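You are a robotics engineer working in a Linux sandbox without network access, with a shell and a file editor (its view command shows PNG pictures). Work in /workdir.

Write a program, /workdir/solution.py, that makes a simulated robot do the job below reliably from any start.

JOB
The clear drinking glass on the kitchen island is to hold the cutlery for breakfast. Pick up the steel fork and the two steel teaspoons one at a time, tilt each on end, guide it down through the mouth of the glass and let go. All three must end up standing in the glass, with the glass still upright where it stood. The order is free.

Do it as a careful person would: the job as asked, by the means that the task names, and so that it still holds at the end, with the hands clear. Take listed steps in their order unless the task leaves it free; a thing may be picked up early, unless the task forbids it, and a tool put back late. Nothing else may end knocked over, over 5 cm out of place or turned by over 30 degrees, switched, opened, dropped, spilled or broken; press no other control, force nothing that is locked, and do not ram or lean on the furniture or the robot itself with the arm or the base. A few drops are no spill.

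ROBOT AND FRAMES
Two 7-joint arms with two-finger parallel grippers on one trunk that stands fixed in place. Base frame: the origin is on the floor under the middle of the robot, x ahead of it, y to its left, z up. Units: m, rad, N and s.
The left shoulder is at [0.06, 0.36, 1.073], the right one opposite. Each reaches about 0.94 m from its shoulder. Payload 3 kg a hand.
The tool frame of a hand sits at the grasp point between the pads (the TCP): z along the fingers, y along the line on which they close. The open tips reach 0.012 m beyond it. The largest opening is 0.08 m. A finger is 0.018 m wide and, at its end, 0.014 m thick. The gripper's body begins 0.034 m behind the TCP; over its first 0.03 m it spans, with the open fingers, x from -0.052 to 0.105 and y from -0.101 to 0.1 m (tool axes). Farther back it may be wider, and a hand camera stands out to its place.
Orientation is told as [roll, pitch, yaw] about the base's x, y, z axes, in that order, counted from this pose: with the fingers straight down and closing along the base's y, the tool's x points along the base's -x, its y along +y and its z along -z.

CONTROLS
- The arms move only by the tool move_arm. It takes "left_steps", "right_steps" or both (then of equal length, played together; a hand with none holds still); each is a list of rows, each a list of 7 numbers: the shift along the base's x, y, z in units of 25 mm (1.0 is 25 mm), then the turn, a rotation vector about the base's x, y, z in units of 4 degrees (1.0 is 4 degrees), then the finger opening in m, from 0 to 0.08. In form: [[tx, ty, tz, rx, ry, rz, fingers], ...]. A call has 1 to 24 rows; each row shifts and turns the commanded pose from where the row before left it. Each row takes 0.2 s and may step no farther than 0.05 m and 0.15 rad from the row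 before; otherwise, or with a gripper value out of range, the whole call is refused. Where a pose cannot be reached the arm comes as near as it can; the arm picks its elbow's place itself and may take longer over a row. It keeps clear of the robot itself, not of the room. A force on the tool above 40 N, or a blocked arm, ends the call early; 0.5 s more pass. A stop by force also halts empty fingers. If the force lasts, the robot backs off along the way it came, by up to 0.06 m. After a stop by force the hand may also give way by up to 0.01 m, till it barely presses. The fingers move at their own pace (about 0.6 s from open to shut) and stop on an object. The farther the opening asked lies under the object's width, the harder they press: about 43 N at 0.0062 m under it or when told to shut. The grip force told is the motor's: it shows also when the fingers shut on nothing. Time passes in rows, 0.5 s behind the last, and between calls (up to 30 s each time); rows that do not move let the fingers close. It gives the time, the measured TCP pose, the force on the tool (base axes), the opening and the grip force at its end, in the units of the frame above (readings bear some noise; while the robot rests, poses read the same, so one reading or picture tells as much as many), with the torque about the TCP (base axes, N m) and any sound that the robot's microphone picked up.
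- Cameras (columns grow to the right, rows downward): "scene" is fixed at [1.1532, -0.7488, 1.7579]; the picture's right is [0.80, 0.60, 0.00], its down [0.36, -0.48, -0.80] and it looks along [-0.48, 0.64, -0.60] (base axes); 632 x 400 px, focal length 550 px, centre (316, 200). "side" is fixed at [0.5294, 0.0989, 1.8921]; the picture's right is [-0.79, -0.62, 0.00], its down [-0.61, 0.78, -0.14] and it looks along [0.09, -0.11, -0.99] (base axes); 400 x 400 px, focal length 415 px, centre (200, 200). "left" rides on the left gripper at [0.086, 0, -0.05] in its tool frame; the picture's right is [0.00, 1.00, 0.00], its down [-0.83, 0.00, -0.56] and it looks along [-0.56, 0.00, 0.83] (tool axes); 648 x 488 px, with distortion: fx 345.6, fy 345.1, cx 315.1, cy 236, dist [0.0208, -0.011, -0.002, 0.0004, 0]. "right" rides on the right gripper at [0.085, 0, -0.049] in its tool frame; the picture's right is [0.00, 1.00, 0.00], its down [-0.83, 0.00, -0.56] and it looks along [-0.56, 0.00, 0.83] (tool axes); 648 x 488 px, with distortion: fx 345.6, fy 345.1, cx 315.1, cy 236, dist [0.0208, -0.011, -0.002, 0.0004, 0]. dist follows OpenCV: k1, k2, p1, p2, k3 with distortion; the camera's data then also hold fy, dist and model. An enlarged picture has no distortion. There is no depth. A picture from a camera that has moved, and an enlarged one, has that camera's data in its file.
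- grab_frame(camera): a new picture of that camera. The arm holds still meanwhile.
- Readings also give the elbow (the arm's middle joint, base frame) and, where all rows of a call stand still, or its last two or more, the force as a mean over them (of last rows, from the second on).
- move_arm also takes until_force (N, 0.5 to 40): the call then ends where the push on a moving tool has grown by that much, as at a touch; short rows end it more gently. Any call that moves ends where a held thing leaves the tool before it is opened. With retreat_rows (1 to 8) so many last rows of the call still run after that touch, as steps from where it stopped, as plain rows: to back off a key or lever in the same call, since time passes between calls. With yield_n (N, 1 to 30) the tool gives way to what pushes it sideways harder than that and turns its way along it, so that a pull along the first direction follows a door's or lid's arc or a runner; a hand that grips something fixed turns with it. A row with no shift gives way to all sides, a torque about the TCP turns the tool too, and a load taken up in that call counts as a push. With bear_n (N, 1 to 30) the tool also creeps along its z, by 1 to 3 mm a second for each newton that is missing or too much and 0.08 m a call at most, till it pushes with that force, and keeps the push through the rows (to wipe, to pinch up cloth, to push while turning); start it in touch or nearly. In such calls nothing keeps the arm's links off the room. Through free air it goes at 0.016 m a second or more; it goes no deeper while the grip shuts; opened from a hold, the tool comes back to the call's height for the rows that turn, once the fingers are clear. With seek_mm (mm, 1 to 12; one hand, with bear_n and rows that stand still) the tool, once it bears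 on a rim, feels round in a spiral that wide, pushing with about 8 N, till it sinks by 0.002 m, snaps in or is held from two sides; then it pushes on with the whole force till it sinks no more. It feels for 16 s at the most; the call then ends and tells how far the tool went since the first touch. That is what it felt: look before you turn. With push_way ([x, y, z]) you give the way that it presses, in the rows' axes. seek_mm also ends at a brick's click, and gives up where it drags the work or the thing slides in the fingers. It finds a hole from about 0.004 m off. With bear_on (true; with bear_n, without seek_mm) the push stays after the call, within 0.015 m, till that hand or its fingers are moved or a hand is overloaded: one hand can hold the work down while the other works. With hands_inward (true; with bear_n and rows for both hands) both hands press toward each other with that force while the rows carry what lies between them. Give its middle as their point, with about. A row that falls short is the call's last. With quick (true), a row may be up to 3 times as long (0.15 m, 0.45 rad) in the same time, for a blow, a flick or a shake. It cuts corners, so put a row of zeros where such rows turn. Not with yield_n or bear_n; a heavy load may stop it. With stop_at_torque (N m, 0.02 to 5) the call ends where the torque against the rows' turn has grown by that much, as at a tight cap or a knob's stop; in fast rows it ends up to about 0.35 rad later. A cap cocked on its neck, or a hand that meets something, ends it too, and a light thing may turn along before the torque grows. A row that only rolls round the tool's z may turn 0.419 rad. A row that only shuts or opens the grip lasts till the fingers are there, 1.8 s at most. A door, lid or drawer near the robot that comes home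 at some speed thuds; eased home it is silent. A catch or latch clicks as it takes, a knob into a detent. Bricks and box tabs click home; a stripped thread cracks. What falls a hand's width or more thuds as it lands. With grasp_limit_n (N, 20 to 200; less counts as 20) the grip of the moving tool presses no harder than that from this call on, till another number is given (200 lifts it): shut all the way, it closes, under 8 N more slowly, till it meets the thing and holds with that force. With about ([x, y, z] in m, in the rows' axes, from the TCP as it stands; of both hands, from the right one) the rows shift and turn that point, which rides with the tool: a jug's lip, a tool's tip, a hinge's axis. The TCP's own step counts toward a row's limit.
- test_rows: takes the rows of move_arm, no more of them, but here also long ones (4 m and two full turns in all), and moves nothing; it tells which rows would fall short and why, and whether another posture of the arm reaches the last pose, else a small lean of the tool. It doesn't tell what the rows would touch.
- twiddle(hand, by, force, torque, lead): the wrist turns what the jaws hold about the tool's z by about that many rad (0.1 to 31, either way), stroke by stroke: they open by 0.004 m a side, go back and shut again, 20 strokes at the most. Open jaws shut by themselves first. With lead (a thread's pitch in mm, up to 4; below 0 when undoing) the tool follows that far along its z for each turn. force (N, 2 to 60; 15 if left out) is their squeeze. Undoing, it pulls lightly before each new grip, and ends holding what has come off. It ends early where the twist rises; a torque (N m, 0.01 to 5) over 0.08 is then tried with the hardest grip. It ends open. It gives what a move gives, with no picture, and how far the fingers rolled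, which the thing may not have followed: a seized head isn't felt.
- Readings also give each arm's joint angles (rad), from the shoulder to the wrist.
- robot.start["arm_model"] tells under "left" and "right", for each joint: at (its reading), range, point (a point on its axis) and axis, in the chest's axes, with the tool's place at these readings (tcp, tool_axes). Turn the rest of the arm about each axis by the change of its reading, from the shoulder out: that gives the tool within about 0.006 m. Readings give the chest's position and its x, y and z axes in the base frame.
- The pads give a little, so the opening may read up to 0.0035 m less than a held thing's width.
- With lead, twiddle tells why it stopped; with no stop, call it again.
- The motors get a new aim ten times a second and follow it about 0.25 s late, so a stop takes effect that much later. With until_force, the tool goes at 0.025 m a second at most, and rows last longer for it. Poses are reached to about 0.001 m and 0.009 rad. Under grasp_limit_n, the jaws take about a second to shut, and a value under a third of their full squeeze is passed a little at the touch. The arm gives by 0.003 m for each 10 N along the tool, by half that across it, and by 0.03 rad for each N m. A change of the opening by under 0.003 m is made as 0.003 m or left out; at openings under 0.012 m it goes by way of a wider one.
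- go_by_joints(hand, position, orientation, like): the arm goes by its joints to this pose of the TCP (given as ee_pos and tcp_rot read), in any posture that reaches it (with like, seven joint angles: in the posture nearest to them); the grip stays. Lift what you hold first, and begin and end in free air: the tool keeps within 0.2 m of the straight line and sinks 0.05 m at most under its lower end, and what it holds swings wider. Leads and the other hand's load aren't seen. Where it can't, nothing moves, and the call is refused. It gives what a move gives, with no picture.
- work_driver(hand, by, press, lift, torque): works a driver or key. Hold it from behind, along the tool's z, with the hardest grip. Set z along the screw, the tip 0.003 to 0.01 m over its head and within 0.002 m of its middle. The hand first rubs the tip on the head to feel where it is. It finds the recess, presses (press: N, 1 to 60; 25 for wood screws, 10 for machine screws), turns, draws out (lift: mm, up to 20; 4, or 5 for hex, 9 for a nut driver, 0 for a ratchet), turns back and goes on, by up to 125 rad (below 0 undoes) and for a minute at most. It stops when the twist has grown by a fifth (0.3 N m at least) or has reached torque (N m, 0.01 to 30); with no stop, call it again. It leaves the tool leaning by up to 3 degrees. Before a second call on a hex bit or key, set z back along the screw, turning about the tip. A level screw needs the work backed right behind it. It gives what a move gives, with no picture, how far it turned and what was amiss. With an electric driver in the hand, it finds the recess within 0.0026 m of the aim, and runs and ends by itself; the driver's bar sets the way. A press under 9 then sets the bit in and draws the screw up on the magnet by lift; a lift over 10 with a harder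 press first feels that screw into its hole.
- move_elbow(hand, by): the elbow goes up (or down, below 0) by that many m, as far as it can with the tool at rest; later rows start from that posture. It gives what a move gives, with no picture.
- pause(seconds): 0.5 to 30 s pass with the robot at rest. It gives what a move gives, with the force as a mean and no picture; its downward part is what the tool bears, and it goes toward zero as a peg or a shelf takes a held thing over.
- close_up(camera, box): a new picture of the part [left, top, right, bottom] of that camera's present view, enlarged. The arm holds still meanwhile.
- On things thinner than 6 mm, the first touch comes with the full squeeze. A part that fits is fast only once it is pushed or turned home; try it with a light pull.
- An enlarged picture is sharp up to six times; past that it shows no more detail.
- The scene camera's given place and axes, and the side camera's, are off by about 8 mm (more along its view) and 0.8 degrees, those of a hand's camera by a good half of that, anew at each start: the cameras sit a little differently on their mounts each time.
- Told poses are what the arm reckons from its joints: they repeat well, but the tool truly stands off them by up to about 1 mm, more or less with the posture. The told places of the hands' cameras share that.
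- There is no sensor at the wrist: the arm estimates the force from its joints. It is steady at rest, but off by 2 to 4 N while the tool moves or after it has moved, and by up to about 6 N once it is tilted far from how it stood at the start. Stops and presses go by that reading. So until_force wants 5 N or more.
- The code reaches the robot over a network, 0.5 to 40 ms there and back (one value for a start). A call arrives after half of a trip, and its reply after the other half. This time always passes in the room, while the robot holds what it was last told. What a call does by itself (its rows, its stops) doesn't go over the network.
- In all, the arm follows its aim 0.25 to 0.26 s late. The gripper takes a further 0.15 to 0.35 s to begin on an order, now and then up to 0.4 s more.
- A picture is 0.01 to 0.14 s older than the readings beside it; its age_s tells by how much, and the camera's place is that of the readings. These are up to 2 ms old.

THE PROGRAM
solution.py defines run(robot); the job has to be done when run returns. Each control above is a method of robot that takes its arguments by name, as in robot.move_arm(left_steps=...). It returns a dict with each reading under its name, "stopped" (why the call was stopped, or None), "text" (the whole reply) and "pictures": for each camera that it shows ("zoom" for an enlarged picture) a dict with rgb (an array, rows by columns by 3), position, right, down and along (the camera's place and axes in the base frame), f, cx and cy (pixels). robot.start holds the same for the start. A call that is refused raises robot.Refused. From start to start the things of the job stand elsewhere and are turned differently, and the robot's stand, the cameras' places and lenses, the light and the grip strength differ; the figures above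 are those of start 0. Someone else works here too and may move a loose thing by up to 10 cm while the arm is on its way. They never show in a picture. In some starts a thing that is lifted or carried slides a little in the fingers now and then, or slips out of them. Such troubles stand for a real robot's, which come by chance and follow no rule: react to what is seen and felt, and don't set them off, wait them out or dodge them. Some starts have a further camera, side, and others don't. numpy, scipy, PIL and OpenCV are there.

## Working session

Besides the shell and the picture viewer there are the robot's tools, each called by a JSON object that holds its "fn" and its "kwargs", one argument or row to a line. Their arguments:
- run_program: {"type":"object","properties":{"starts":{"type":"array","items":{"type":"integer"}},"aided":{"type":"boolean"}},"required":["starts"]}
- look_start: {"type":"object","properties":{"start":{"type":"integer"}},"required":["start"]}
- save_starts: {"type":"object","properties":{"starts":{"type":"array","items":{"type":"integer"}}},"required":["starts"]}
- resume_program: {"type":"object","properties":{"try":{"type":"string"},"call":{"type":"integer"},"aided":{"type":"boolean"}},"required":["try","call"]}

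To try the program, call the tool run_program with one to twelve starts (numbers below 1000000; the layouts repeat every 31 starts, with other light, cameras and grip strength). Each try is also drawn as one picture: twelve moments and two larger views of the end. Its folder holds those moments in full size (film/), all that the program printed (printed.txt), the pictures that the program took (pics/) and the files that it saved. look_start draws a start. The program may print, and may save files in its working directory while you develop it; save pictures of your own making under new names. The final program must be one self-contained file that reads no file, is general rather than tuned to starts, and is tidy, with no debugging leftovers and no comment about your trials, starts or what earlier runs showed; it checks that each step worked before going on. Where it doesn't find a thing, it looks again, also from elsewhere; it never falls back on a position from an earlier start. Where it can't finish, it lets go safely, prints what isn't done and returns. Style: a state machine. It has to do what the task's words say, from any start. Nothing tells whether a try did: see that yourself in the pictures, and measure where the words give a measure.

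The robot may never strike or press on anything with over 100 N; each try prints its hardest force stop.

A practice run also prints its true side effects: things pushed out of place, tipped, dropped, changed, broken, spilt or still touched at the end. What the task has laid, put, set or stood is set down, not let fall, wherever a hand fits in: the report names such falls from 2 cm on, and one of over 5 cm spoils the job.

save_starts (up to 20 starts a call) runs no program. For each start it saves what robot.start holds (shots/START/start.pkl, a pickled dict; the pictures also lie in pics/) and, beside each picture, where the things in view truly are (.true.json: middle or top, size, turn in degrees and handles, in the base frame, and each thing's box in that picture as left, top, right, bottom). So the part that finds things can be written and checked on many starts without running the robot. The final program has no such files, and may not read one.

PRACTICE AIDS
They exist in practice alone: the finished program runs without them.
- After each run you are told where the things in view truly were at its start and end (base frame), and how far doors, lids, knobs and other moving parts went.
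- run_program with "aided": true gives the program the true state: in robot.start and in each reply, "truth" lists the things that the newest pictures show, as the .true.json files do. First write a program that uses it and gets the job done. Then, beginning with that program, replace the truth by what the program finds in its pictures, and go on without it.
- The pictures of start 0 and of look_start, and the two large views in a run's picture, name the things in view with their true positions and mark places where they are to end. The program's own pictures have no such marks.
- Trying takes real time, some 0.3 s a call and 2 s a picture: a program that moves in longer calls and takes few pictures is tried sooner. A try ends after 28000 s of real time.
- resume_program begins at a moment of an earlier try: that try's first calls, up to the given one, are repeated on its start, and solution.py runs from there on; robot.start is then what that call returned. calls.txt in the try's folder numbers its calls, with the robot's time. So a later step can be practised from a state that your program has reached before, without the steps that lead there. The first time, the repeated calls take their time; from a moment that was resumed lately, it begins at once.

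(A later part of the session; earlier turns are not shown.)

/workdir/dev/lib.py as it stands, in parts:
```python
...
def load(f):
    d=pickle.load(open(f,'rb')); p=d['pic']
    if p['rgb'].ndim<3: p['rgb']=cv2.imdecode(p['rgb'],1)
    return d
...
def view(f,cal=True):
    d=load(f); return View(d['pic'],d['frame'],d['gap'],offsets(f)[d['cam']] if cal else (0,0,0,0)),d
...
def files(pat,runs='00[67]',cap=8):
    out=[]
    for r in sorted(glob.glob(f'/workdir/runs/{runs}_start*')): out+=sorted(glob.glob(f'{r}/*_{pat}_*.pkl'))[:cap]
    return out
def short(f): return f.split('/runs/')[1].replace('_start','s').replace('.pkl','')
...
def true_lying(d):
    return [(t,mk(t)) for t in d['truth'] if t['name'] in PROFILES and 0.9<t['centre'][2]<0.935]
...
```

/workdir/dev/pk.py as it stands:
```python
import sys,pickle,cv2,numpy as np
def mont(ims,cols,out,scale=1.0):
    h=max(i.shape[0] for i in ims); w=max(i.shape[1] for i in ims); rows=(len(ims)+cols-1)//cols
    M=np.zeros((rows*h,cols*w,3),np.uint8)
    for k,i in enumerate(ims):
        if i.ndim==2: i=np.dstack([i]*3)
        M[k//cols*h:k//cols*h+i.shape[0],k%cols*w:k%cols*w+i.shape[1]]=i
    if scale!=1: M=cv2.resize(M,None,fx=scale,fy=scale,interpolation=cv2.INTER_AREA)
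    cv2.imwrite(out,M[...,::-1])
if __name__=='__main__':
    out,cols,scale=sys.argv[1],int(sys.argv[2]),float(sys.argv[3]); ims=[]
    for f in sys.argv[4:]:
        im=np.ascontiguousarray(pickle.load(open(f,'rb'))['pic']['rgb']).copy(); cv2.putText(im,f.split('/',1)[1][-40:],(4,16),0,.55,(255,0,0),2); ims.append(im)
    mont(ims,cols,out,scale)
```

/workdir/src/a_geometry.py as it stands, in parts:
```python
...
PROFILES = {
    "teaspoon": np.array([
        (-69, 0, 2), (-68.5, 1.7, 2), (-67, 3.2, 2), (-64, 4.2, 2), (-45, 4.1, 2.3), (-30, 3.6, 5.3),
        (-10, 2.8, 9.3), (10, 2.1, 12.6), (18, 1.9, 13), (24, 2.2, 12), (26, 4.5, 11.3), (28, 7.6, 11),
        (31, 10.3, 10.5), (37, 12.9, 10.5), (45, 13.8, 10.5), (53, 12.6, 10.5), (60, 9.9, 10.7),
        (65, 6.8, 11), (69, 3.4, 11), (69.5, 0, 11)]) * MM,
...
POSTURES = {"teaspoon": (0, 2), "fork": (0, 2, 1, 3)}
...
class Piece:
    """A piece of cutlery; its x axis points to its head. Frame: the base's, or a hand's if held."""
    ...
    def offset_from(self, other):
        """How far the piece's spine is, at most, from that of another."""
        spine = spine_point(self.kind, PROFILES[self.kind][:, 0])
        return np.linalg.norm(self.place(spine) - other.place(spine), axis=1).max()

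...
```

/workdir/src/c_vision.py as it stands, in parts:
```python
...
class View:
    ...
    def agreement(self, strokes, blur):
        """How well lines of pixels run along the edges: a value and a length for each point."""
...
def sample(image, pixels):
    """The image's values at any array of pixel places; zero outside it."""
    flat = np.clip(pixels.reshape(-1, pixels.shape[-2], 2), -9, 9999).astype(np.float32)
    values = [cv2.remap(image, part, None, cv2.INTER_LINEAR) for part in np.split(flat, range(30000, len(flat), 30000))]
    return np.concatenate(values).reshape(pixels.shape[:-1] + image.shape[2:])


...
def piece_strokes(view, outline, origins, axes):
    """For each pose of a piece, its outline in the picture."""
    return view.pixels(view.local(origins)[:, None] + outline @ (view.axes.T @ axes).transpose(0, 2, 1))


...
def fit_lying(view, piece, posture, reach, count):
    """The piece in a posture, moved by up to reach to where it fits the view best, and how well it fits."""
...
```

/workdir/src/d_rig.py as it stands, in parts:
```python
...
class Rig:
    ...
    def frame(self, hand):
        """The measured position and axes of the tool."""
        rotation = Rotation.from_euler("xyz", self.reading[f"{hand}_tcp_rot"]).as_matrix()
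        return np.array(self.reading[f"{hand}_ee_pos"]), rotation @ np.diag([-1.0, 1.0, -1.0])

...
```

```bash
cd /workdir && cat src/b_plan.py src/d_rig.py
```

```text
# ---------------------------------------------------------------------------------- planning

HANDLE_LEAN = 34 * DEG      # puts the hand camera squarely over a lying piece
ENTRY_LEAN = 6 * DEG        # of a piece on end, away from the hand, as it enters the glass
RELEASE_LEANS = np.array([6, 12, 18, 24]) * DEG
RELEASE_OPENING = 20 * MM
OPEN_SPOT = np.array([0.7, 0.0])    # well within both arms' reach
DRAG_COST = 2.5

# Places along a piece where it may be taken (mm), each with a cost.
HANDLE_GRIPS = {"teaspoon": {-24: 0, -32: 0.3, -40: 0.8}, "fork": {-25: 0, -38: 0.2, -50: 0.6}}
OTHER_GRIPS = {
    "teaspoon": {-45: 1.2, -30: 0.4, -15: 0.1, 0: 0, 10: 0.1},
    "fork": {-70: 1.4, -50: 0.5, -30: 0.2, -10: 0, 6: 0.1},
}


@dataclass
class Grip:
    """A way to take a piece. With a target it is laid over to there, else it goes in the glass.

    With no opening, the shut fingertips press on the piece and draw it to the target.
    """
    hand: str
    along: float
    facing: float       # 0 with the camera on the head's side, pi with it on the handle's
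    lean: float
    roll: float
    opening: float
    cost: float = 0.0
    target: Piece = None

    def pose_on(self, piece):
        behind, point, ahead = piece.place(spine_point(piece.kind, self.along + np.array([-8, 0, 8]) * MM))
        pose = np.array([0, 0, 0, np.arctan2(*(ahead - behind)[1::-1]) + self.facing, self.lean, self.roll])
        pose[2] = WORKTOP_HEIGHT - lowest_point(pose[None], finger_boxes(self.opening))[0]
        axes = tool_axes(pose)
        corner = axes @ [-PAD_HALF_WIDTH * np.clip(self.lean / (15 * DEG), -1, 1), 0, PAD_REACH]
        corner += axes[:, 2] * min(0.0, (point[2] - pose[2] - corner[2]) / axes[2, 2]) * (self.roll != 0)
        pose[:2] = (point - corner)[:2]
        if not self.opening:
            pose[2] += point[2] + abs(piece.axes[2, 1]) * half_width(piece.kind, self.along) - WORKTOP_HEIGHT
        return pose

    def depth_on(self, piece):
        """How far the pads reach below the piece's spine."""
        height = piece.place(spine_point(piece.kind, self.along))[2] - WORKTOP_HEIGHT
        return height - (self.opening / 2 + FINGER_THICKNESS) * abs(np.sin(self.roll))


class Scene:
    """What is known of the island just now."""

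    def __init__(self):
        self.glass = None       # the middle of its foot
        self.lying = []
        self.standing = []      # (kind, azimuth towards which it leans)
        self.room = None        # on GRID: the distance to the nearest clutter or edge
        self.clutter = np.zeros((0, 3))
        self.mirages = []       # pieces seen from afar that a close look did not bear out

    def is_mirage(self, piece):
        return sum(other.kind == piece.kind and other.offset_from(piece) < 20 * MM for other in self.mirages) >= 2

    def missing(self):
        """The kinds of the pieces that are known neither to lie nor to stand."""
        known = Counter(piece.kind for piece in self.lying) + Counter(kind for kind, _ in self.standing)
        return list((Counter(WANTED) - known).elements())

    def contents(self):
        return [standing_piece(kind, self.glass, azimuth, 6 * MM * layer)
                for layer, (kind, azimuth) in enumerate(self.standing)]

    def tall_points(self):
        if self.glass is None:
            return self.clutter
        return np.concatenate([glass_points(self.glass), self.clutter]
                              + [piece.points(15 * MM) for piece in self.contents()])

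    def low_points(self, without=None):
        return np.concatenate([np.zeros((0, 3))] + [piece.points(12 * MM) for piece in self.lying
                                                    if piece is not without])

    def top(self):
        """The height of the glass with what stands in it."""
        return max([WORKTOP_HEIGHT + GLASS_HEIGHT] + [piece.points()[:, 2].max() for piece in self.contents()])

    def room_at(self, points):
        cells = ((points[..., :2] - GRID_CORNER) / GRID_STEP).reshape(-1, 2).T
        return ndimage.map_coordinates(self.room, cells, order=1).reshape(points.shape[:-1])


class Planner:
    def __init__(self, arms, scene):
        self.arms = arms
        self.scene = scene

    def grip_costs(self, hand, poses, opening, piece):
        """The cost of bringing the open hand down to each pose, from clearance and reach."""
        arm, scene = self.arms[hand], self.scene
        poses = arm.unwound(poses)
        tall, low = scene.tall_points(), scene.low_points(piece)
        whole = tool_boxes(opening)
        wide = box_clearance(poses, whole, tall)
        if any(kind == "fork" for kind, _ in scene.standing):
            for height in (0.04, 0.08):
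                wide = np.minimum(wide, box_clearance(raised(poses, height), whole, tall))
        narrow = np.minimum(box_clearance(poses, whole, low),
                            lowest_point(poses, HAND_BOXES) - WORKTOP_HEIGHT)
        cost = (2 * np.exp(-(wide - 8 * MM) / (10 * MM)) + np.exp(-(narrow - 3 * MM) / (4 * MM)))
        cost[(wide < 8 * MM) | (narrow < 3 * MM)] = np.inf
        for height in (0, 0.05):
            able = np.isfinite(cost)
            cost[able] += arm.strain(raised(poses[able], height), tall) / 2
        return cost

    def rated(self, grips, piece):
        """The grips that can be made on the piece, with the cost of making them added, best first."""
        able = []
        for key in {(grip.hand, grip.opening) for grip in grips}:
            group = [grip for grip in grips if (grip.hand, grip.opening) == key]
            costs = self.grip_costs(key[0], np.array([grip.pose_on(piece) for grip in group]), key[1], piece)
            able += [replace(grip, cost=grip.cost + cost) for grip, cost in zip(group, costs)
                     if np.isfinite(cost)]
        return sorted(able, key=lambda grip: grip.cost)

    @staticmethod
    def handle_grips(kind, hands):
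        return [Grip(hand, along * MM, 0.0, HANDLE_LEAN, 0.0, 28 * MM, cost + hands[hand])
                for hand in hands for along, cost in HANDLE_GRIPS[kind].items()]

    def other_grips(self, piece):
        grips = [Grip(hand, along * MM, (facing + skew) * DEG, lean * DEG, roll * DEG, 24 * MM,
                      cost + abs(roll) / 12 + abs(skew) / 12 + abs(lean - 20) / 100)
                 for along, cost in OTHER_GRIPS[piece.kind].items()
                 for hand in self.arms for facing in (0, 180) for lean in (-15, 0, 20, 34)
                 for roll, skew in ((0, 0), (-8, 0), (8, 0), (-16, 0), (16, 0), (0, -22), (0, 22))]
        return [grip for grip in grips if grip.depth_on(piece) > (3.5 if grip.roll else 1) * MM]

    def serving_hands(self, piece):
        """The hands that could stand the piece in the glass, each with the cost of that."""
        hands = {}
        for grip in self.handle_grips(piece.kind, dict.fromkeys(self.arms, 0.0)):
            if grip.cost == 0:
                pose = grip.pose_on(piece)
                held = piece.into(pose[:3], tool_axes(pose))
                choices = self.releases(grip.hand, held)
                if choices and self.outlooks(grip.hand, choices[0][1], held):
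                    hands[grip.hand] = choices[0][0]
        least = min(hands.values(), default=0)
        return {hand: cost - least for hand, cost in hands.items()}

    def ways_to_take(self, piece):
        """Yields grips for the piece, the best first."""
        hands = self.serving_hands(piece)
        if not hands:
            return
        direct = self.rated(self.handle_grips(piece.kind, hands), piece)
        yield from (grip for grip in direct if grip.cost < 1.6)
        places = self.places_for(piece, hands)
        grips = self.rated(self.other_grips(piece), piece)
        relays = []
        for hand in self.arms:
            for grip in [grip for grip in grips if grip.hand == hand][:4]:
                relays += self.laid_over(grip, piece, places)
        relays += [grip for grip in direct if grip.cost >= 1.6] + self.drags(piece)
        yield from sorted(relays, key=lambda grip: grip.cost + (1.2 if grip.target else 0))

    def places_for(self, piece, hands):
        """Free places from which one of the hands could take the piece by its handle, with costs."""
        scene = self.scene
        others = np.concatenate([scene.low_points(piece), scene.tall_points()])[:, :2]
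        places = []
        for x in np.arange(0.56, 0.88, 0.04):
            for y in np.arange(-0.32, 0.33, 0.04):
                for yaw in np.arange(0, 360, 20) * DEG:
                    place = Piece.lying(piece.kind, (x, y), yaw, piece.posture)
                    points = place.points(30 * MM)
                    room = scene.room_at(points).min()
                    if room > 30 * MM:
                        gap = np.linalg.norm(points[:, None, :2] - others, axis=-1).min()
                        if gap > 45 * MM:
                            way = np.linalg.norm(place.origin - piece.origin)
                            places.append((np.exp(-(room - 30 * MM) / (25 * MM)) + 1.5 * way
                                           + 0.5 * np.exp(-(gap - 45 * MM) / (25 * MM)), place))
        if not places:
            return []
        best = np.full(len(places), np.inf)
        for grip in self.handle_grips(piece.kind, hands):
            if grip.cost == hands[grip.hand]:
                poses = np.array([grip.pose_on(place) for _, place in places])
                best = np.minimum(best, grip.cost + 2 * self.grip_costs(grip.hand, poses, grip.opening, piece))
        return [(cost + extra, place) for (cost, place), extra in zip(places, best) if extra < 1.2]

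    def laid_over(self, grip, piece, places):
        """The grip with the best of the places as its target, in a list that is empty if none suits."""
        if not places:
            return []
        arm = self.arms[grip.hand]
        poses = arm.unwound([grip.pose_on(place) for _, place in places])
        swing = np.abs(poses[:, 3] - arm.unwound(grip.pose_on(piece))[3])
        costs = ([cost for cost, _ in places] + 0.15 * swing
                 + self.grip_costs(grip.hand, poses, grip.opening, piece))
        best = np.argmin(costs)
        if not np.isfinite(costs[best]):
            return []
        return [replace(grip, cost=grip.cost + costs[best], target=places[best][1])]

    def drags(self, piece):
        """Ways to draw the piece along the worktop to where it has more room."""
        scene = self.scene
        tall, low = scene.tall_points()[:, :2], scene.low_points(piece)[:, :2]
        shifts = (direction(np.arange(0, 360, 20) * DEG)[:, None] * [[50 * MM], [90 * MM]]).reshape(-1, 3)
        sweeps = piece.points(15 * MM) + np.linspace(0, shifts, 6, axis=1)[:, :, None]
        crowding = np.exp(-scene.room_at(sweeps).min(-1) / (20 * MM))
        for points, scale in ((tall, 50 * MM), (low, 20 * MM)):
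            if len(points):
                crowding += np.exp(-KDTree(points).query(sweeps[..., :2])[0].min(-1) / scale)
        costs = 3 * crowding[:, -1] + 2 * np.linalg.norm(piece.middle[:2] + shifts[:, :2] - OPEN_SPOT, axis=1)
        costs[(crowding > np.maximum(crowding[:, :1] + 0.02, 0.6)).any(1)] = np.inf
        places = [(DRAG_COST + cost, replace(piece, origin=piece.origin + shift))
                  for cost, shift in zip(costs, shifts) if np.isfinite(cost)]
        grips = self.rated([Grip(hand, along * MM, facing * DEG, lean * DEG, 0.0, 0.0, abs(along) / 60 + lean / 100)
                            for hand in self.arms for along in (-30, -10, 10) for facing in range(0, 360, 30)
                            for lean in (0, 20, 40)], piece)
        return [way for grip in grips[:6] for way in self.laid_over(grip, piece, places)]

    def lifted(self, hand, poses, level, held=None):
        """The poses raised till the hand and its load are above a level, and drawn in to stay in reach."""
        arm = self.arms[hand]
        poses = np.array(poses, ndmin=2)
        poses[:, 2] += np.maximum(0, level - lowest_point(poses, tool_boxes(40 * MM, held)))
        for _ in range(3):
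            excess = np.maximum(0, arm.stretch(poses) - (arm.full_reach - 8 * MM))
            poses[:, :3] -= excess[:, None] * direction(arm.bearing(poses))
        return poses

    def overhang(self, poses, held):
        """For each pose, how far the held piece is from hanging well over the bare worktop."""
        if held is None:
            return np.zeros(len(poses))
        middles = poses[:, :3] + tool_axes(poses) @ held.middle
        return np.maximum(0, 50 * MM - self.scene.room_at(middles))

    def routes(self, hand, start, goal, levels, opening, held=None):
        """Paths from start to goal that keep clear of the room, crossing at the given levels."""
        arm, scene = self.arms[hand], self.scene
        boxes, tall = tool_boxes(opening, held), scene.tall_points()
        margin = min(30 * MM, box_clearance(np.array([start, goal]), boxes, tall).min() - 3 * MM)
        middle = (start + goal) / 2
        middle[4:] = 0
        offset = middle[:2] - arm.shoulder[:2]
        middle[:2] = arm.shoulder[:2] + offset * min(1.0, 0.66 / np.linalg.norm(offset))
        turned = [np.r_[middle[:3], pose[3], 0, 0] for pose in (start, goal)]
        paths = []
        for level in levels:
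            ends = self.lifted(hand, [start, goal], level, held)
            for stops in ([], [middle], turned):
                crossing = densified([ends[0], *stops, ends[1]])
                path = np.concatenate([densified([start, ends[0]]), self.lifted(hand, crossing, level, held),
                                       densified([ends[1], goal])])
                if box_clearance(path, boxes, tall).min() >= margin:
                    paths.append(path)
        least = self.overhang(np.array([start, goal]), held).max()
        return sorted(paths, key=lambda path: self.overhang(path, held).max() > least + 15 * MM)

    def outlooks(self, hand, near, held=None):
        """Poses from which the hand camera sees into the glass past the fingers, best first."""
        arm, scene = self.arms[hand], self.scene
        poses, costs = [], []
        for side, lean, aside, distance, above in product(
                np.arange(-75, 76, 25) * DEG, np.array([-28, -16, -4, 8]) * DEG, (-0.065, 0.065),
                (0.19, 0.23, 0.28), (0.1, 0.3)):
            pose = np.array([0, 0, 0, arm.bearing(scene.glass) + np.pi + side, lean, 0])
            mouth = CAMERA_PLACE + CAMERA_AXES @ [aside, -above * distance, distance]
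            pose[:3] = scene.glass + GLASS_HEIGHT * UP - tool_axes(pose) @ mouth
            poses.append(pose)
            costs.append(0.4 * abs(wrap(pose[3] - near[3])) + 5 * distance + 2 * abs(lean + 4 * DEG) + above
                         + np.linalg.norm(pose[:2] - arm.shoulder[:2]))
        poses, tall = np.array(poses), scene.tall_points()
        costs = costs + self.overhang(poses, held) / (25 * MM) + arm.strain(poses, tall)
        costs[box_clearance(poses, tool_boxes(RELEASE_OPENING, held), tall) < 30 * MM] = np.inf
        costs[lowest_point(poses, tool_boxes(RELEASE_OPENING)) < scene.top() + 15 * MM] = np.inf
        return [poses[i] for i in np.argsort(costs) if np.isfinite(costs[i])]

    def releases(self, hand, held):
        """Poses at which the held piece may be let go in the glass, as (cost, pose), best first."""
        arm, scene, glass = self.arms[hand], self.scene, self.scene.glass
        tip = held.tip
        spine = np.linalg.norm(held.middle - tip)
        contents = np.concatenate([np.zeros((0, 3))] + [piece.points(3 * MM) for piece in scene.contents()])
        fixed = np.concatenate([glass_points(glass), contents[::4]])
        whole = tool_boxes(RELEASE_OPENING)
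        poses, costs = [], []
        for lean in RELEASE_LEANS:
            for side in np.arange(-70, 71, 10) * DEG:
                ahead = arm.bearing(glass) + side
                pose = np.array([0, 0, 0, ahead + np.pi, upright_lean(held) + lean, 0])
                axes = tool_axes(pose)
                body = (held.points(4 * MM) - tip) @ axes.T
                for back, across in FOOT_PLACES:
                    foot = glass - back * direction(ahead) + across * direction(ahead + np.pi / 2)
                    gap = drop_gap(body + foot + GLASS_FLOOR * UP, glass, contents)
                    if np.isfinite(gap):
                        pose[:3] = foot + (GLASS_FLOOR + gap) * UP - axes @ tip
                        poses.append(pose.copy())
                        fall = gap + spine * (np.cos(lean) - 1)
                        astray = max([abs(wrap(ahead - azimuth)) for _, azimuth in scene.standing], default=0)
                        costs.append(fall / (12 * MM) + 0.3 * abs(side) + 1.5 * min(astray, 1.0)
                                     + (21 * MM - back + abs(across)) / 0.05 + 0.3 * (lean == ENTRY_LEAN))
        if not poses:
            return []
        poses, costs = np.array(poses), np.array(costs)
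        for _ in range(10):
            tight = box_clearance(poses, whole, fixed) < 5 * MM
            poses[tight, 2] += 3 * MM
            costs[tight] += 0.25
        costs[tight | (lowest_point(poses, HAND_BOXES) < WORKTOP_HEIGHT + 15 * MM)] = np.inf
        costs[box_clearance(poses, HAND_BOXES, np.concatenate([scene.low_points(), scene.clutter])) < 8 * MM] = np.inf
        for stage in (poses, entry_poses(poses, held, glass)):
            able = np.isfinite(costs)
            costs[able] += arm.strain(stage[able], fixed) / 2
        return [(costs[i], poses[i]) for i in np.argsort(costs) if np.isfinite(costs[i])]


# Where a tip may go down, from the glass's middle: towards the hand, and across.
FOOT_PLACES = np.array([(21, 0), (16, 0), (16, -7), (16, 7), (8, 0), (6, -11), (6, 11), (-4, -11), (-4, 11),
                        (-4, 0), (-12, 0)]) * MM


def drop_gap(body, glass, contents):
    """How far above the glass's floor a piece going straight down must stop; infinite if it can't enter."""
    height = body[:, 2] - glass[2]
    inside = height < GLASS_HEIGHT + 10 * MM
    wall = np.interp(height[inside], (GLASS_FLOOR, GLASS_HEIGHT), GLASS_INSIDE)
    if (np.linalg.norm(body[inside, :2] - glass[:2], axis=-1) > wall - 5 * MM).any():
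        return np.inf
    gap = 0.0
    if len(contents):
        over = np.linalg.norm(body[:, None, :2] - contents[:, :2], axis=-1) < 4 * MM
        gap = np.where(over, contents[:, 2] - body[:, None, 2], 0).max()
    return gap + 3 * MM if gap < 45 * MM else np.inf


def upright_lean(held):
    """The tool's lean at which the held piece balances on its tip."""
    spine = held.middle - held.tip
    return wrap(np.arctan2(spine[2], spine[0]) + np.pi / 2)


def entry_poses(releases, held, glass):
    """Poses with the piece on end and its tip over the rim, straight above where it will be let go."""
    tip = held.tip
    poses = np.array(releases)
    poses[..., 4] = upright_lean(held) + ENTRY_LEAN
    poses[..., :3] += tool_axes(releases) @ tip - tool_axes(poses) @ tip
    poses[..., 2] = glass[2] + GLASS_HEIGHT + 15 * MM - (tool_axes(poses) @ tip)[..., 2]
    return poses


# ------------------------------------------------------------------------------------ motion

HANDS = ("left", "right")
FREE_PACE = (40 * MM, 0.14)     # the longest shift and turn of one row
CARRY_PACE = (25 * MM, 0.12)
CLOSE_PACE = (10 * MM, 0.05)
TOUCH_PACE = (1 * MM, 0.02)
MOST_ROWS = 24


def paced(start, path, pace):
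    """The path from start on, cut anew into even steps of the given pace."""
    poses = np.vstack([start, path])
    change = np.diff(poses, axis=0)
    effort = np.maximum(np.linalg.norm(change[:, :3], axis=1) / pace[0], np.abs(change[:, 3:]).sum(1) / pace[1])
    total = np.r_[0, np.cumsum(effort + 1e-9)]
    marks = np.linspace(0, total[-1], max(1, int(np.ceil(total[-1] - 1e-6))) + 1)[1:]
    return np.column_stack([np.interp(marks, total, column) for column in poses.T])


class Rig:
    """The robot's arms, moved along paths of tool poses."""

    def __init__(self, robot):
        self.robot = robot
        self.reading = robot.start
        chest, chest_axes = np.array(self.reading["chest position"]), np.array(self.reading["chest axes"])
        self.arms = {hand: Kinematics(self.reading["arm_model"][hand], chest, chest_axes) for hand in HANDS}
        self.opening = {hand: min(0.08, self.gap(hand)) for hand in HANDS}
        self.aim = {hand: self.arms[hand].unwound(self.measured(hand, np.pi)) for hand in HANDS}
        self.camera_offset = {
            hand: find_camera_offset(View(robot.start["pictures"][hand], self.frame(hand), self.gap(hand)))
            for hand in HANDS}

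    def frame(self, hand):
        """The measured position and axes of the tool."""
        rotation = Rotation.from_euler("xyz", self.reading[f"{hand}_tcp_rot"]).as_matrix()
        return np.array(self.reading[f"{hand}_ee_pos"]), rotation @ np.diag([-1.0, 1.0, -1.0])

    def measured(self, hand, near_heading):
        position, axes = self.frame(hand)
        heading, roll, pitch = Rotation.from_matrix(axes @ np.diag([1.0, -1.0, -1.0])).as_euler("ZXY")
        return np.r_[position, near_heading + wrap(heading - near_heading), -pitch, roll]

    def gap(self, hand):
        return self.reading[f"{hand}_finger_gap"]

    def holds(self, hand):
        return self.opening[hand] == 0 and self.gap(hand) > 0.8 * MM

    def rows(self, hand, poses):
        poses = np.vstack([self.aim[hand], poses])
        axes = tool_axes(poses)
        turns = Rotation.from_matrix(axes[1:] @ axes[:-1].transpose(0, 2, 1)).as_rotvec()
        return np.column_stack([np.diff(poses[:, :3], axis=0) / (25 * MM), turns / (4 * DEG),
                                np.full(len(turns), self.opening[hand])]).tolist()

    def reaches(self, hand, path):
        """Whether the robot itself finds that the arm can follow the path."""
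        marks = np.unique(np.linspace(0, len(path) - 1, MOST_ROWS).round().astype(int))
        try:
            reply = self.robot.test_rows(**{f"{hand}_steps": self.rows(hand, path[marks])})
        except self.robot.Refused:
            return False
        return "fall short" not in reply["text"]

    def move(self, paths, pace, **options):
        """Plays a path for one hand or both; tells whether they arrived."""
        paths = {hand: paced(self.aim[hand], path, pace) for hand, path in paths.items()}
        length = max(len(path) for path in paths.values())
        for part in np.array_split(np.arange(length), int(np.ceil(length / MOST_ROWS))):
            poses = {hand: path[np.minimum(part, len(path) - 1)] for hand, path in paths.items()}
            steps = {f"{hand}_steps": self.rows(hand, poses[hand]) for hand in poses}
            self.reading = self.robot.move_arm(**steps, **options)
            arrived = not self.reading["stopped"]
            for hand in poses:
                heading = poses[hand][:, 3].mean()
                measured = self.measured(hand, heading)
                error = measured - poses[hand][-1]
                arrived &= np.linalg.norm(error[:3]) < 6 * MM and np.abs(error[3:]).max() < 0.04
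                self.aim[hand] = poses[hand][-1] if arrived else measured
            if not arrived:
                return False
        return True

    def set_fingers(self, hand, opening):
        self.opening[hand] = opening
        self.reading = self.robot.move_arm(**{f"{hand}_steps": [[0, 0, 0, 0, 0, 0, opening]]})

    def untangle(self, hand, pose):
        """Sends the arm to a pose by its joints, into the posture that it began with."""
        rotation = Rotation.from_matrix(tool_axes(pose) @ np.diag([-1.0, 1.0, -1.0]))
        try:
            self.reading = self.robot.go_by_joints(
                hand=hand, position=pose[:3].tolist(), orientation=rotation.as_euler("xyz").tolist(),
                like=list(self.robot.start[f"{hand}_joint angles"]))
        except self.robot.Refused:
            return
        self.aim[hand] = self.arms[hand].unwound(self.measured(hand, np.pi))

    def look(self, hand):
        picture = self.robot.grab_frame(camera=hand)["pictures"][hand]
        return View(picture, self.frame(hand), self.gap(hand), self.camera_offset[hand])
```

```bash
cd /workdir && cat dev/spy.py dev/x.py dev/lib.py dev/lg.sh dev/m3.py; ls runs runs/010* | head -40
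```

```text
import pickle as _pickle, time as _time
def log(*a):
    with open('log.txt','a') as f: print(*a,file=f)
class Spy:
    def __init__(s,r):
        s.r=r; s.start=r.start; s.Refused=r.Refused; s.truth=r.start.get('truth',[]); s.n=0; s.prev={}; s.state='init'; s.job=None; s.k=0
        s.first=r.start
        if RESUME:
            s.first=_pickle.load(open(f'/workdir/runs/{RESUME}/000_start.pk','rb')); s.start={**s.first,**r.start}; s.truth=s.start.get('truth',[])
        _pickle.dump({k:v for k,v in s.first.items()},open('000_start.pk','wb'))
    def keep(s,cam,o):
        j=s.job; s.k+=1; rig=j.rig
        f=lambda p: None if p is None else (p.kind,p.origin,p.axes)
        p=dict(o['pictures'][cam]); p['rgb']=cv2.imencode('.png',p['rgb'])[1]
        _pickle.dump(dict(pic=p,truth=s.truth,cam=cam,frame=rig.frame(cam),gap=rig.gap(cam),state=s.state,piece=f(j.piece),held=f(j.held),
            glass=j.scene.glass,standing=list(j.scene.standing),lying=[f(p) for p in j.scene.lying],call=s.n),open(f'{s.k:03d}_{s.state}_{cam}.pkl','wb'))
    def __getattr__(s,name):
        f=getattr(s.r,name)
        def call(**kw):
            o=f(**kw); s.n+=1
            if name=='test_rows':
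                if 'fall short' in o['text']: log(f'  [{s.n}] test:',o['text'][:200])
                return o
            if 'truth' in o: s.truth=o['truth']
            if name=='grab_frame': s.keep(kw['camera'],o)
            if 'left_ee_pos' not in o or name in('grab_frame','close_up'): return o
            hs=[h for h in HANDS if h+'_steps' in kw or kw.get('hand')==h]
            for h in hs:
                pos=np.array(o[h+'_ee_pos']); ax=Rotation.from_euler('xyz',o[h+'_tcp_rot']).as_matrix()@np.diag([-1.,1,-1])
                e=Rotation.from_matrix(ax@np.diag([1.,-1,-1])).as_euler('ZXY')/DEG
                m=f"  [{s.n}] t={o['clock']} {h[0]} {name[:4]} n={len(kw.get(h+'_steps',[]))} {pos} h={e[0]:.0f} l={-e[2]:.0f} r={e[1]:.0f} gap={o[h+'_finger_gap']*1000:.1f} F={o[h+'_force']}"
                for t in s.truth:
                    if t['name'] in PROFILES and o[h+'_grip_force']>10 and np.linalg.norm(t['centre']-pos)<0.045:
                        m+=f" | {t['name'][:4]} in tool {np.round((t['centre']-pos)@ax*1000).astype(int)} pitch {t['tilt']-e[2]:.0f}"
                log(m, ('STOP '+o['stopped'][8:90]) if o['stopped'] else '', o.get('sound',''))
            now={(t['name'],tuple(t['centre']),t['yaw'],t['tilt']) for t in s.truth if t['name'] in ('fork','teaspoon','tumbler')}
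            free=lambda c: all(o[h+'_grip_force']<10 or np.linalg.norm(np.array(c)-o[h+'_ee_pos'])>0.045 for h in HANDS)
            for k in sorted(now):
                if k not in s.prev and free(k[1]): log('      truth',k); s.prev[k]=1
            return o
        return call
def run(robot):
    global SPY
    SPY=Spy(robot); now=SPY.start; SPY.start=SPY.first; job=Job(SPY); SPY.job=job
    if RESUME:
        rig=job.rig; rig.reading=now; rig.aim={h:rig.arms[h].unwound(rig.measured(h,np.pi)) for h in HANDS}; rig.opening={h:min(.08,rig.gap(h)) for h in HANDS}
    tweak(job)
    for name in STATE_NAMES:
        def wrapped(f=getattr(job,name),name=name):
            SPY.state=name
            log('STATE',name, (f'{job.piece.kind} {np.round(job.piece.origin[:2],3)} {job.piece.yaw/DEG:.0f} P{job.piece.posture} {job.grip.hand} s={job.grip.along*1000:.0f} f={job.grip.facing/DEG:.0f} l={job.grip.lean/DEG:.0f} r={job.grip.roll/DEG:.0f} c={job.grip.cost:.2f} o={job.grip.opening*1000:.0f} '+(f'-> {job.grip.target.origin[:2]} {job.grip.target.yaw/DEG:.0f}' if job.grip.target else '')) if name=='approach' else '')
            return f()
        setattr(job,name,wrapped)
    job.run()
STATE_NAMES=[n for n in 'survey look_into_glass choose approach descend grasp drag lay_over carry tilt_on_end lower confirm put_back back_off finish'.split() if hasattr(Job,n)]
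RESUME=None
def tweak(job): pass
RESUME='008_start46'
def tweak(job):
    job.scene.standing=[('teaspoon',0.2),('teaspoon',0.3)]
    job.scene.glass=np.array([.9,-.185,.91])
import pickle,glob,sys,cv2,numpy as np,types,time
sys.path.insert(0,'/workdir/dev')
from pk import mont
exec(''.join(open(f'/workdir/src/{n}.py').read() for n in ('a_geometry','b_plan','c_vision')))
def load(f):
    d=pickle.load(open(f,'rb')); p=d['pic']
    if p['rgb'].ndim<3: p['rgb']=cv2.imdecode(p['rgb'],1)
    return d
def start_view(s,h,off=(0,0,0,0)):
    fr=(np.array(s[h+'_ee_pos']),Rotation.from_euler('xyz',s[h+'_tcp_rot']).as_matrix()@np.diag([-1.,1,-1]))
    return View(s['pictures'][h],fr,s[h+'_finger_gap'],off)
_off={}
def offsets(f):
    r=f.rsplit('/',1)[0]
    if r not in _off:
        s=pickle.load(open(r+'/000_start.pk','rb')); _off[r]={h:find_camera_offset(start_view(s,h)) for h in ('left','right')}
    return _off[r]
def view(f,cal=True):
    d=load(f); return View(d['pic'],d['frame'],d['gap'],offsets(f)[d['cam']] if cal else (0,0,0,0)),d
def rgb(v): return np.clip(np.exp(v.tone)-20,0,255).astype(np.uint8).copy()
def label(im,t): cv2.putText(im,t,(4,16),0,.5,(255,0,0),2); return im
def dots(im,px,c=(0,255,0),s=1):
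    for p in px.reshape(-1,2): cv2.circle(im,tuple(np.clip(np.round(p*16),-1e5,1e5).astype(int)),int(s*12),c,-1,cv2.LINE_AA,4)
    return im
def files(pat,runs='00[67]',cap=8):
    out=[]
    for r in sorted(glob.glob(f'/workdir/runs/{runs}_start*')): out+=sorted(glob.glob(f'{r}/*_{pat}_*.pkl'))[:cap]
    return out
def short(f): return f.split('/runs/')[1].replace('_start','s').replace('.pkl','')
def mk(t):
    y=t['yaw']*DEG; p=Piece.lying(t['name'],t['centre'],y,0 if t['tilt']<45 else 2 if t['tilt']>135 else 1)
    p.origin[:2]+=(t['centre']-p.place(np.array([0,0,t['size'][2]/2])))[:2]; return p
def true_lying(d):
    return [(t,mk(t)) for t in d['truth'] if t['name'] in PROFILES and 0.9<t['centre'][2]<0.935]
def true_glass(d): return np.array([[*t['centre'][:2],.91] for t in d['truth'] if t['name']=='tumbler'][0])
def mid(p): return p.place(np.array([(PROFILES[p.kind][0,0]+PROFILES[p.kind][-1,0])/2,0,.007]))
def draw_piece(im,v,p,c=(0,255,0),k=1): return dots(im,piece_strokes(v,p.outline(v.position),p.origin[None],p.axes[None])[0]*k+(k-1)/2,c)
def draw_rim(im,v,g,c=(0,255,255),k=1): return dots(im,v.project(g+(GLASS_RADIUS-MM)*direction(np.linspace(0,2*np.pi,37))+GLASS_HEIGHT*UP)*k+(k-1)/2,c)
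def stats(name,a): a=np.array(a); print(name,'n',len(a),'mean',np.round(a.mean(0),2),'sd',np.round(a.std(0),2),'min',np.round(a.min(0),2),'max',np.round(a.max(0),2))
def survey_sets(runs='00[67]',cap=4):
    out=[]
    for r in sorted(glob.glob(f'/workdir/runs/{runs}_start*')):
        fs=sorted(glob.glob(f'{r}/*_survey_*.pkl')); out+=[fs[i:i+2] for i in range(0,min(len(fs),2*cap),2)]
    return out
#!/bin/sh
grep "STATE approach\|truth\|STATE put_back\|STATE lower\|STATE drag\|STATE back_off\|STATE look\|STATE fin\|STOP" /workdir/runs/$1/log.txt | grep -v "as was asked" | sed 's/STOP in row.*hand): /!/; s/F=\[[^]]*\]//; s/  */ /g' | cut -c1-${2:-130}
from lib import *
ims=[]
for a in sys.argv[3:]:
    r,n=a.split('/'); r=glob.glob(f'/workdir/runs/{r.replace("s","_start")}')[0]
    f=sorted(glob.glob(f'{r}/{n}_*.pkl' if n.isdigit() else f'{r}/*_{n}_*.pkl'))[-1]
    v,d=view(f); im=rgb(v); tx=''
    if d['held'] is not None:
        h=Piece(*d['held'][:3]); p=find_held(v,h); q=fit_held(v,h,0)[1]; tx=f'{q:.2f}'
        if p: draw_piece(im,v,Piece(p.kind,v.from_tool(p.origin),v.frame[1]@p.axes)); tx+=f' {p.offset_from(h)*1e3:.0f}mm'
    else:
        g=Piece(*d['piece'][:3]); p=find_piece(v,g); q=[fit_lying(v,g,k,.02,3000)[1] for k in POSTURES[g.kind]]; tx=str(np.round(q,2))
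        draw_piece(im,v,g,(255,255,0))
        if p: draw_piece(im,v,p); tx+=f' P{p.posture} {p.offset_from(g)*1e3:.0f}mm'
    ims.append(label(im,short(f)[:18]+' '+tx))
mont(ims,int(sys.argv[1]),'/workdir/v/a.png',float(sys.argv[2]))
runs:
003_start0
004_start0
005_start0
005_start1
006_start2
006_start3
007_start10
007_start13
007_start20
007_start21
007_start22
007_start29
007_start31
007_start4
007_start5
007_start6
007_start7
007_start8
008_start38
008_start39
008_start40
008_start41
008_start42
008_start43
008_start45
008_start46
008_start50
008_start53
008_start62
008_start63
009_start46
010_start46

runs/010_start46:
000_start.pk
001_survey_left.pkl
002_survey_right.pkl
003_approach_right.pkl
004_descend_right.pkl
```

```bash
cd /workdir/dev && cat > t_desc.py <<'E'
from lib import *
import lib
def mkscore(cap):
    def piece_score(view, outline, origins, axes, blur, on_worktop):
        strokes = piece_strokes(view, outline, origins, axes)
        values, lengths = view.agreement(strokes, blur)
        run = np.gradient(strokes, axis=1) / lengths[..., None]
        outward = (2.5 + blur) * run[..., ::-1] * [1, -1]
        values += (1 if on_worktop else 0.5) * (sample(view.busy, strokes) - sample(view.busy, strokes + outward))
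        lengths=np.minimum(lengths,cap)
        weights = lengths * sample(view.unhidden, strokes)
        return (values * weights).sum(1) / np.maximum(weights.sum(1), 0.4 * lengths.sum(1))
    return piece_score
fs=files('descend','008',4)+files('descend','010',30)[::5]
for f in fs:
    v,d=view(f); g=Piece(*d['piece'][:3]); tl=[p for t,p in true_lying(d) if p.kind==g.kind]
    if not tl: continue
    t=min(tl,key=lambda p:p.offset_from(g)); s=f'{short(f)[:22]} {g.kind[:4]} lean {np.degrees(np.arcsin(-v.frame[1][2,0]*-1)):4.0f} prior {t.offset_from(g)*1e3:4.1f} '
    for cap in (1e9,7):
        lib.piece_score=mkscore(cap)
        p,q=fit_lying(v,g,g.posture,.02,3000); r=max(fit_lying(v,p,k,.014,1600)[1] for k in POSTURES[g.kind] if k!=g.posture)
        s+=f'| q {q:.2f} riv {r:.2f} err {p.offset_from(t)*1e3:4.1f} '
    print(s)
E
time python t_desc.py
```

```text
008s38/005_descend_lef teas lean   34 prior 96.9 | q 0.03 riv 0.14 err 119.4 | q 0.03 riv 0.14 err 119.4 
008s38/009_descend_lef teas lean   34 prior  1.6 | q 0.81 riv 0.81 err  1.6 | q 0.81 riv 0.81 err  1.5 
008s38/016_descend_rig teas lean   20 prior  1.4 | q 0.82 riv 0.84 err  0.9 | q 0.82 riv 0.84 err  0.9 
008s38/018_descend_lef teas lean   34 prior  1.5 | q 0.72 riv 0.68 err  2.2 | q 0.72 riv 0.68 err  2.2 
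008s39/005_descend_rig teas lean   20 prior  1.4 | q 0.82 riv 0.87 err  1.9 | q 0.82 riv 0.87 err  1.9 
008s39/007_descend_rig teas lean   34 prior  1.4 | q 0.78 riv 0.79 err  1.4 | q 0.78 riv 0.76 err  1.4 
008s39/014_descend_rig teas lean   34 prior  2.8 | q 0.79 riv 0.76 err  2.2 | q 0.79 riv 0.76 err  2.2 
008s39/018_descend_rig teas lean   34 prior  2.0 | q 0.85 riv 0.80 err  1.8 | q 0.85 riv 0.80 err  1.8 
008s40/005_descend_rig teas lean   34 prior  1.8 | q 0.73 riv 0.69 err  1.3 | q 0.73 riv 0.69 err  1.3 
008s40/012_descend_rig teas lean   34 prior  1.5 | q 0.75 riv 0.74 err  1.3 | q 0.75 riv 0.74 err  1.3 
008s40/019_descend_lef fork lean   34 prior  0.9 | q 0.82 riv 0.69 err  1.9 | q 0.81 riv 0.69 err  1.9 
008s41/005_descend_rig teas lean   20 prior 70.4 | q 0.11 riv 0.24 err 48.0 | q 0.10 riv 0.24 err 47.8 
008s41/009_descend_rig teas lean   20 prior  3.6 | q 0.92 riv 0.91 err  4.1 | q 0.91 riv 0.92 err  4.1 
008s41/013_descend_rig teas lean   20 prior  3.1 | q 0.89 riv 0.90 err  3.7 | q 0.88 riv 0.91 err  3.7 
008s41/017_descend_rig teas lean   20 prior  4.2 | q 0.89 riv 0.93 err  3.9 | q 0.89 riv 0.93 err  4.0 
008s42/005_descend_rig teas lean  -15 prior 55.6 | q 0.20 riv 0.31 err 29.9 | q 0.23 riv 0.24 err 42.2 
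008s42/009_descend_rig teas lean  -15 prior  2.3 | q 0.75 riv 0.53 err  2.7 | q 0.74 riv 0.52 err  2.7 
008s42/011_descend_rig teas lean   34 prior  1.8 | q 0.79 riv 0.75 err  1.7 | q 0.79 riv 0.75 err  1.7 
008s42/018_descend_rig teas lean   34 prior  2.2 | q 0.81 riv 0.72 err  1.7 | q 0.81 riv 0.72 err  1.6 
008s43/005_descend_rig teas lean   34 prior  2.8 | q 0.76 riv 0.76 err  2.3 | q 0.76 riv 0.76 err  2.2 
008s43/012_descend_rig teas lean   34 prior  2.9 | q 0.78 riv 0.72 err  1.5 | q 0.78 riv 0.71 err  1.5 
008s43/025_descend_lef fork lean   20 prior  2.2 | q 0.82 riv 0.87 err  2.0 | q 0.82 riv 0.87 err  2.0 
008s43/027_descend_lef fork lean   34 prior  2.1 | q 0.83 riv 0.73 err  2.7 | q 0.82 riv 0.73 err  2.5 
008s45/005_descend_rig teas lean   20 prior  1.7 | q 0.87 riv 0.90 err  3.7 | q 0.87 riv 0.90 err  3.7 
008s45/009_descend_rig teas lean   20 prior  2.0 | q 0.80 riv 0.85 err  3.6 | q 0.80 riv 0.85 err  3.7 
008s45/013_descend_rig teas lean   34 prior  1.8 | q 0.97 riv 0.95 err  2.9 | q 0.97 riv 0.95 err  2.9 
008s45/015_descend_rig teas lean   34 prior  2.3 | q 0.75 riv 0.74 err  1.5 | q 0.75 riv 0.74 err  1.5 
008s46/005_descend_rig teas lean   34 prior  1.5 | q 0.84 riv 0.78 err  1.6 | q 0.84 riv 0.78 err  1.6 
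008s46/009_descend_rig teas lean   34 prior  2.0 | q 0.77 riv 0.73 err  1.9 | q 0.77 riv 0.73 err  2.0 
008s46/013_descend_rig teas lean   34 prior  2.0 | q 0.87 riv 0.75 err  1.9 | q 0.87 riv 0.75 err  1.9 
008s46/020_descend_rig teas lean   34 prior  1.2 | q 0.78 riv 0.74 err  2.2 | q 0.79 riv 0.75 err  2.1 
008s50/005_descend_rig teas lean   20 prior 71.5 | q 0.10 riv 0.35 err 62.4 | q 0.10 riv 0.35 err 62.4 
008s50/009_descend_rig teas lean  -15 prior  3.4 | q 0.65 riv 0.48 err  4.1 | q 0.66 riv 0.46 err  2.4 
008s50/011_descend_rig teas lean   34 prior  1.7 | q 0.75 riv 0.72 err  1.4 | q 0.75 riv 0.72 err  1.4 
008s50/018_descend_rig teas lean   34 prior  3.3 | q 0.85 riv 0.77 err  2.8 | q 0.85 riv 0.77 err  2.8 
008s53/005_descend_rig teas lean   34 prior 77.1 | q 0.29 riv 0.33 err 91.4 | q 0.30 riv 0.34 err 91.5 
008s53/009_descend_rig teas lean    0 prior  1.4 | q 0.64 riv 0.61 err  1.0 | q 0.68 riv 0.61 err  1.0 
008s53/011_descend_rig teas lean   34 prior  1.5 | q 0.68 riv 0.66 err  2.0 | q 0.66 riv 0.66 err  0.7 
008s53/018_descend_rig teas lean   34 prior  2.1 | q 0.69 riv 0.72 err  1.6 | q 0.69 riv 0.72 err  1.7 
008s62/005_descend_rig teas lean   34 prior  1.5 | q 0.78 riv 0.70 err  1.1 | q 0.78 riv 0.70 err  1.1 
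008s62/007_descend_rig teas lean   34 prior 95.6 | q 0.12 riv 0.12 err 121.0 | q 0.12 riv 0.12 err 121.0 
008s62/011_descend_rig teas lean   34 prior  2.5 | q 0.77 riv 0.73 err  2.2 | q 0.77 riv 0.73 err  2.2 
008s62/018_descend_rig teas lean   34 prior  4.8 | q 0.77 riv 0.71 err  2.5 | q 0.77 riv 0.71 err  2.5 
008s63/005_descend_rig teas lean   34 prior  3.0 | q 0.83 riv 0.80 err  0.9 | q 0.83 riv 0.80 err  0.8 
008s63/012_descend_rig teas lean   20 prior  2.1 | q 0.86 riv 0.81 err  2.2 | q 0.86 riv 0.83 err  2.2 
008s63/014_descend_rig teas lean   34 prior  1.1 | q 0.83 riv 0.80 err  0.8 | q 0.83 riv 0.80 err  0.8 
008s63/021_descend_rig fork lean   34 prior  2.7 | q 0.90 riv 0.75 err  1.6 | q 0.90 riv 0.75 err  1.5 
010s46/004_descend_rig fork lean   40 prior  2.0 | q 0.87 riv 0.63 err  2.0 | q 0.87 riv 0.63 err  2.0 
010s46/024_descend_rig fork lean  -15 prior  3.9 | q 0.47 riv 0.60 err 13.2 | q 0.82 riv 0.66 err  1.4 
010s46/044_descend_rig fork lean  -15 prior  4.1 | q 0.46 riv 0.56 err 11.2 | q 0.79 riv 0.67 err  2.1 
010s46/064_descend_rig fork lean  -15 prior  4.1 | q 0.50 riv 0.65 err 11.9 | q 0.82 riv 0.68 err  1.4 
010s46/082_descend_rig fork lean   34 prior  3.1 | q 0.88 riv 0.71 err  3.4 | q 0.87 riv 0.71 err  2.8 
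real	0m33.523s
user	0m24.162s
sys	0m1.781s
```

```bash
cd /workdir && grep -h "truth" runs/00[678]*/log.txt runs/01*/log.txt | python -c "
import sys,re,collections
c=collections.Counter()
for l in sys.stdin:
    l=l.strip()[6:].replace('np.float64','')
    try: n,ce,y,t=eval(l)
    except Exception as e: continue
    if n!='tumbler' and ce[2]<0.935 and ce[2]>0.9: c[(n,round(t/20)*20)]+=1
print(sorted(c.items()))
"; cd dev; python - <<'E'
from lib import *
import collections
c=collections.defaultdict(list)
for f in sorted(glob.glob('/workdir/runs/0*/*.pkl')):
    try: d=pickle.load(open(f,'rb'))
    except Exception: continue
    if not isinstance(d,dict) or 'truth' not in d: continue
    for t in d['truth']:
        if t['name'] in PROFILES and 0.9<t['centre'][2]<0.935 and t['tilt']>45: c[(short(f).split('/')[0],t['name'],round(t['tilt']/10)*10)].append(short(f).split('/')[1][:8])
for k,v in c.items(): print(k,len(v),v[:12])
E
```

```text
[(('fork', 0), 48), (('fork', 100), 1), (('teaspoon', 0), 280), (('teaspoon', 20), 70)]
('008s46', 'fork', 100) 74 ['085_surv', '086_surv', '087_appr', '088_desc', '089_surv', '090_surv', '091_appr', '092_desc', '093_surv', '094_surv', '095_appr', '096_desc']
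```

```bash
cd /workdir && grep -n -B4 -A2 "STOP" runs/00[678]*/log.txt runs/01*/log.txt | grep -v "as was asked" | grep -B4 -A2 "STOP" | cut -c1-230 | head -40
```

```text
runs/007_start13/log.txt-18-  [19] t=19.6 r move n=3 [ 0.827  -0.2087  0.9295] h=-64 l=20 r=-0 gap=24.4 F=[1.2, 2.5, 0.2]  
runs/007_start13/log.txt-20-  [21] t=23.2 r move n=1 [ 0.8274 -0.2084  0.9246] h=-64 l=20 r=-0 gap=5.6 F=[1.3, 1.5, 0.5] | teas in tool [-6  0  6] pitch 20  
runs/007_start13/log.txt-21-  [22] t=24.3 r move n=3 [ 0.8274 -0.2083  0.9542] h=-64 l=20 r=-0 gap=5.6 F=[0.9, -0.1, -0.6] | teas in tool [-6  0  6] pitch 20  
runs/007_start13/log.txt-22-STATE lay_over 
runs/007_start13/log.txt:23:  [24] t=28.5 r move n=23 [ 0.74   -0.2002  0.9585] h=173 l=20 r=0 gap=0.0 F=[-0.7, 1.4, -1.3] | teas in tool [-20   0  37] pitch 20 STOP in row 19 (right hand): the held thing left the tool; the comman
runs/007_start13/log.txt-24-STATE put_back 
runs/007_start13/log.txt-25-STATE back_off 
--
runs/007_start20/log.txt-17-  [17] t=15.3 r move n=3 [ 0.8088 -0.206   0.9276] h=-134 l=-0 r=0 gap=24.4 F=[2.0, 2.4, 1.9]  
runs/007_start20/log.txt-19-  [19] t=19.1 r move n=1 [ 0.8086 -0.2061  0.9224] h=-134 l=-0 r=0 gap=5.0 F=[1.7, 1.9, 1.8] | teas in tool [0 0 5] pitch -0  
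runs/007_start20/log.txt-20-  [20] t=20.2 r move n=3 [ 0.8084 -0.2062  0.9514] h=-134 l=-0 r=0 gap=5.0 F=[2.3, 1.9, 1.8] | teas in tool [-1  0  5] pitch -0  
runs/007_start20/log.txt-21-STATE lay_over 
runs/007_start20/log.txt:22:  [22] t=21.7 r move n=11 [ 0.8052 -0.2177  0.9523] h=-108 l=-0 r=0 gap=0.0 F=[2.6, -0.3, 1.3] | teas in tool [-20  -3  35] pitch 0 STOP in row 4 (right hand): the held thing left the tool; the commande
runs/007_start20/log.txt-23-STATE put_back 
runs/007_start20/log.txt-24-STATE back_off 
--
runs/007_start20/log.txt-80-  [82] t=104.4 r move n=6 [ 0.7889 -0.219   0.9516] h=-60 l=34 r=-0 gap=28.1 F=[2.4, -0.4, 2.0]  
runs/007_start20/log.txt-81-STATE grasp 
runs/007_start20/log.txt-82-  [84] t=105.5 r move n=3 [ 0.7889 -0.2191  0.9313] h=-60 l=34 r=-0 gap=28.1 F=[3.8, 1.1, 0.1]  
runs/007_start20/log.txt-84-  [86] t=109.3 r move n=1 [ 0.7888 -0.2188  0.9253] h=-60 l=34 r=-0 gap=6.6 F=[4.5, 0.5, 0.9] | teas in tool [15  1 20] pitch 36  
runs/007_start20/log.txt:85:  [87] t=110.5 r move n=3 [ 0.7887 -0.2195  0.9548] h=-60 l=34 r=-0 gap=0.0 F=[2.1, -0.9, 3.1] | teas in tool [-4  0 43] pitch 34 STOP in row 3 (right hand): the held thing left the tool; the commanded 
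runs/007_start20/log.txt-86-STATE back_off 
runs/007_start20/log.txt-87-  [88] t=111.6 r move n=1 [ 0.7887 -0.2195  0.9549] h=-60 l=34 r=-0 gap=28.1 F=[2.1, -0.9, 3.3]  
--
runs/007_start20/log.txt-129-  [134] t=173.3 l move n=1 [0.7402 0.0881 0.9252] h=-71 l=34 r=-0 gap=7.6 F=[1.0, -0.6, 1.5] | fork in tool [17 -1 17] pitch 34  
runs/007_start20/log.txt-130-  [135] t=174.4 l move n=3 [0.7398 0.0876 0.9548] h=-71 l=34 r=-0 gap=7.6 F=[1.3, -0.8, -1.2] | fork in tool [17  0 17] pitch 34  
runs/007_start20/log.txt-131-      truth ('teaspoon', (0.631, -0.005, 0.979), -160.0, 55)
runs/007_start20/log.txt-132-STATE carry 
runs/007_start20/log.txt:133:  [137] t=176.4 l move n=16 [0.7397 0.0883 1.0435] h=-71 l=34 r=-0 gap=0.0 F=[3.0, -0.3, -1.0] STOP in row 4 (left hand): the held thing left the tool; the commanded pose is now the  
runs/007_start20/log.txt-134-      truth ('fork', (0.741, 0.084, 0.921), -71.0, 0)
runs/007_start20/log.txt-135-STATE put_back 
--
runs/007_start22/log.txt-562-  [568] t=743.9 r move n=6 [ 0.7088 -0.1813  0.9514] h=-60 l=34 r=0 gap=27.7 F=[0.1, -1.0, 0.9]  
runs/007_start22/log.txt-563-STATE grasp 
runs/007_start22/log.txt-564-  [570] t=745.1 r move n=3 [ 0.7093 -0.1813  0.9303] h=-60 l=34 r=0 gap=27.7 F=[1.1, 0.2, 0.4]  
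runs/007_start22/log.txt-566-  [572] t=748.6 r move n=1 [ 0.7092 -0.1808  0.925 ] h=-60 l=34 r=0 gap=6.5 F=[0.5, 0.0, 0.2] | teas in tool [15  0 20] pitch 34  
runs/007_start22/log.txt:567:  [573] t=749.7 r move n=3 [ 0.7093 -0.1818  0.9549] h=-60 l=34 r=-0 gap=0.0 F=[1.3, -0.2, -2.2] | teas in tool [-5 -3 42] pitch 47 STOP in row 3 (right hand): the held thing left the tool; the command
runs/007_start22/log.txt-568-STATE back_off 
runs/007_start22/log.txt-569-  [574] t=750.9 r move n=1 [ 0.7092 -0.1816  0.9552] h=-60 l=34 r=0 gap=27.9 F=[1.6, -0.2, -2.4]  
--
```

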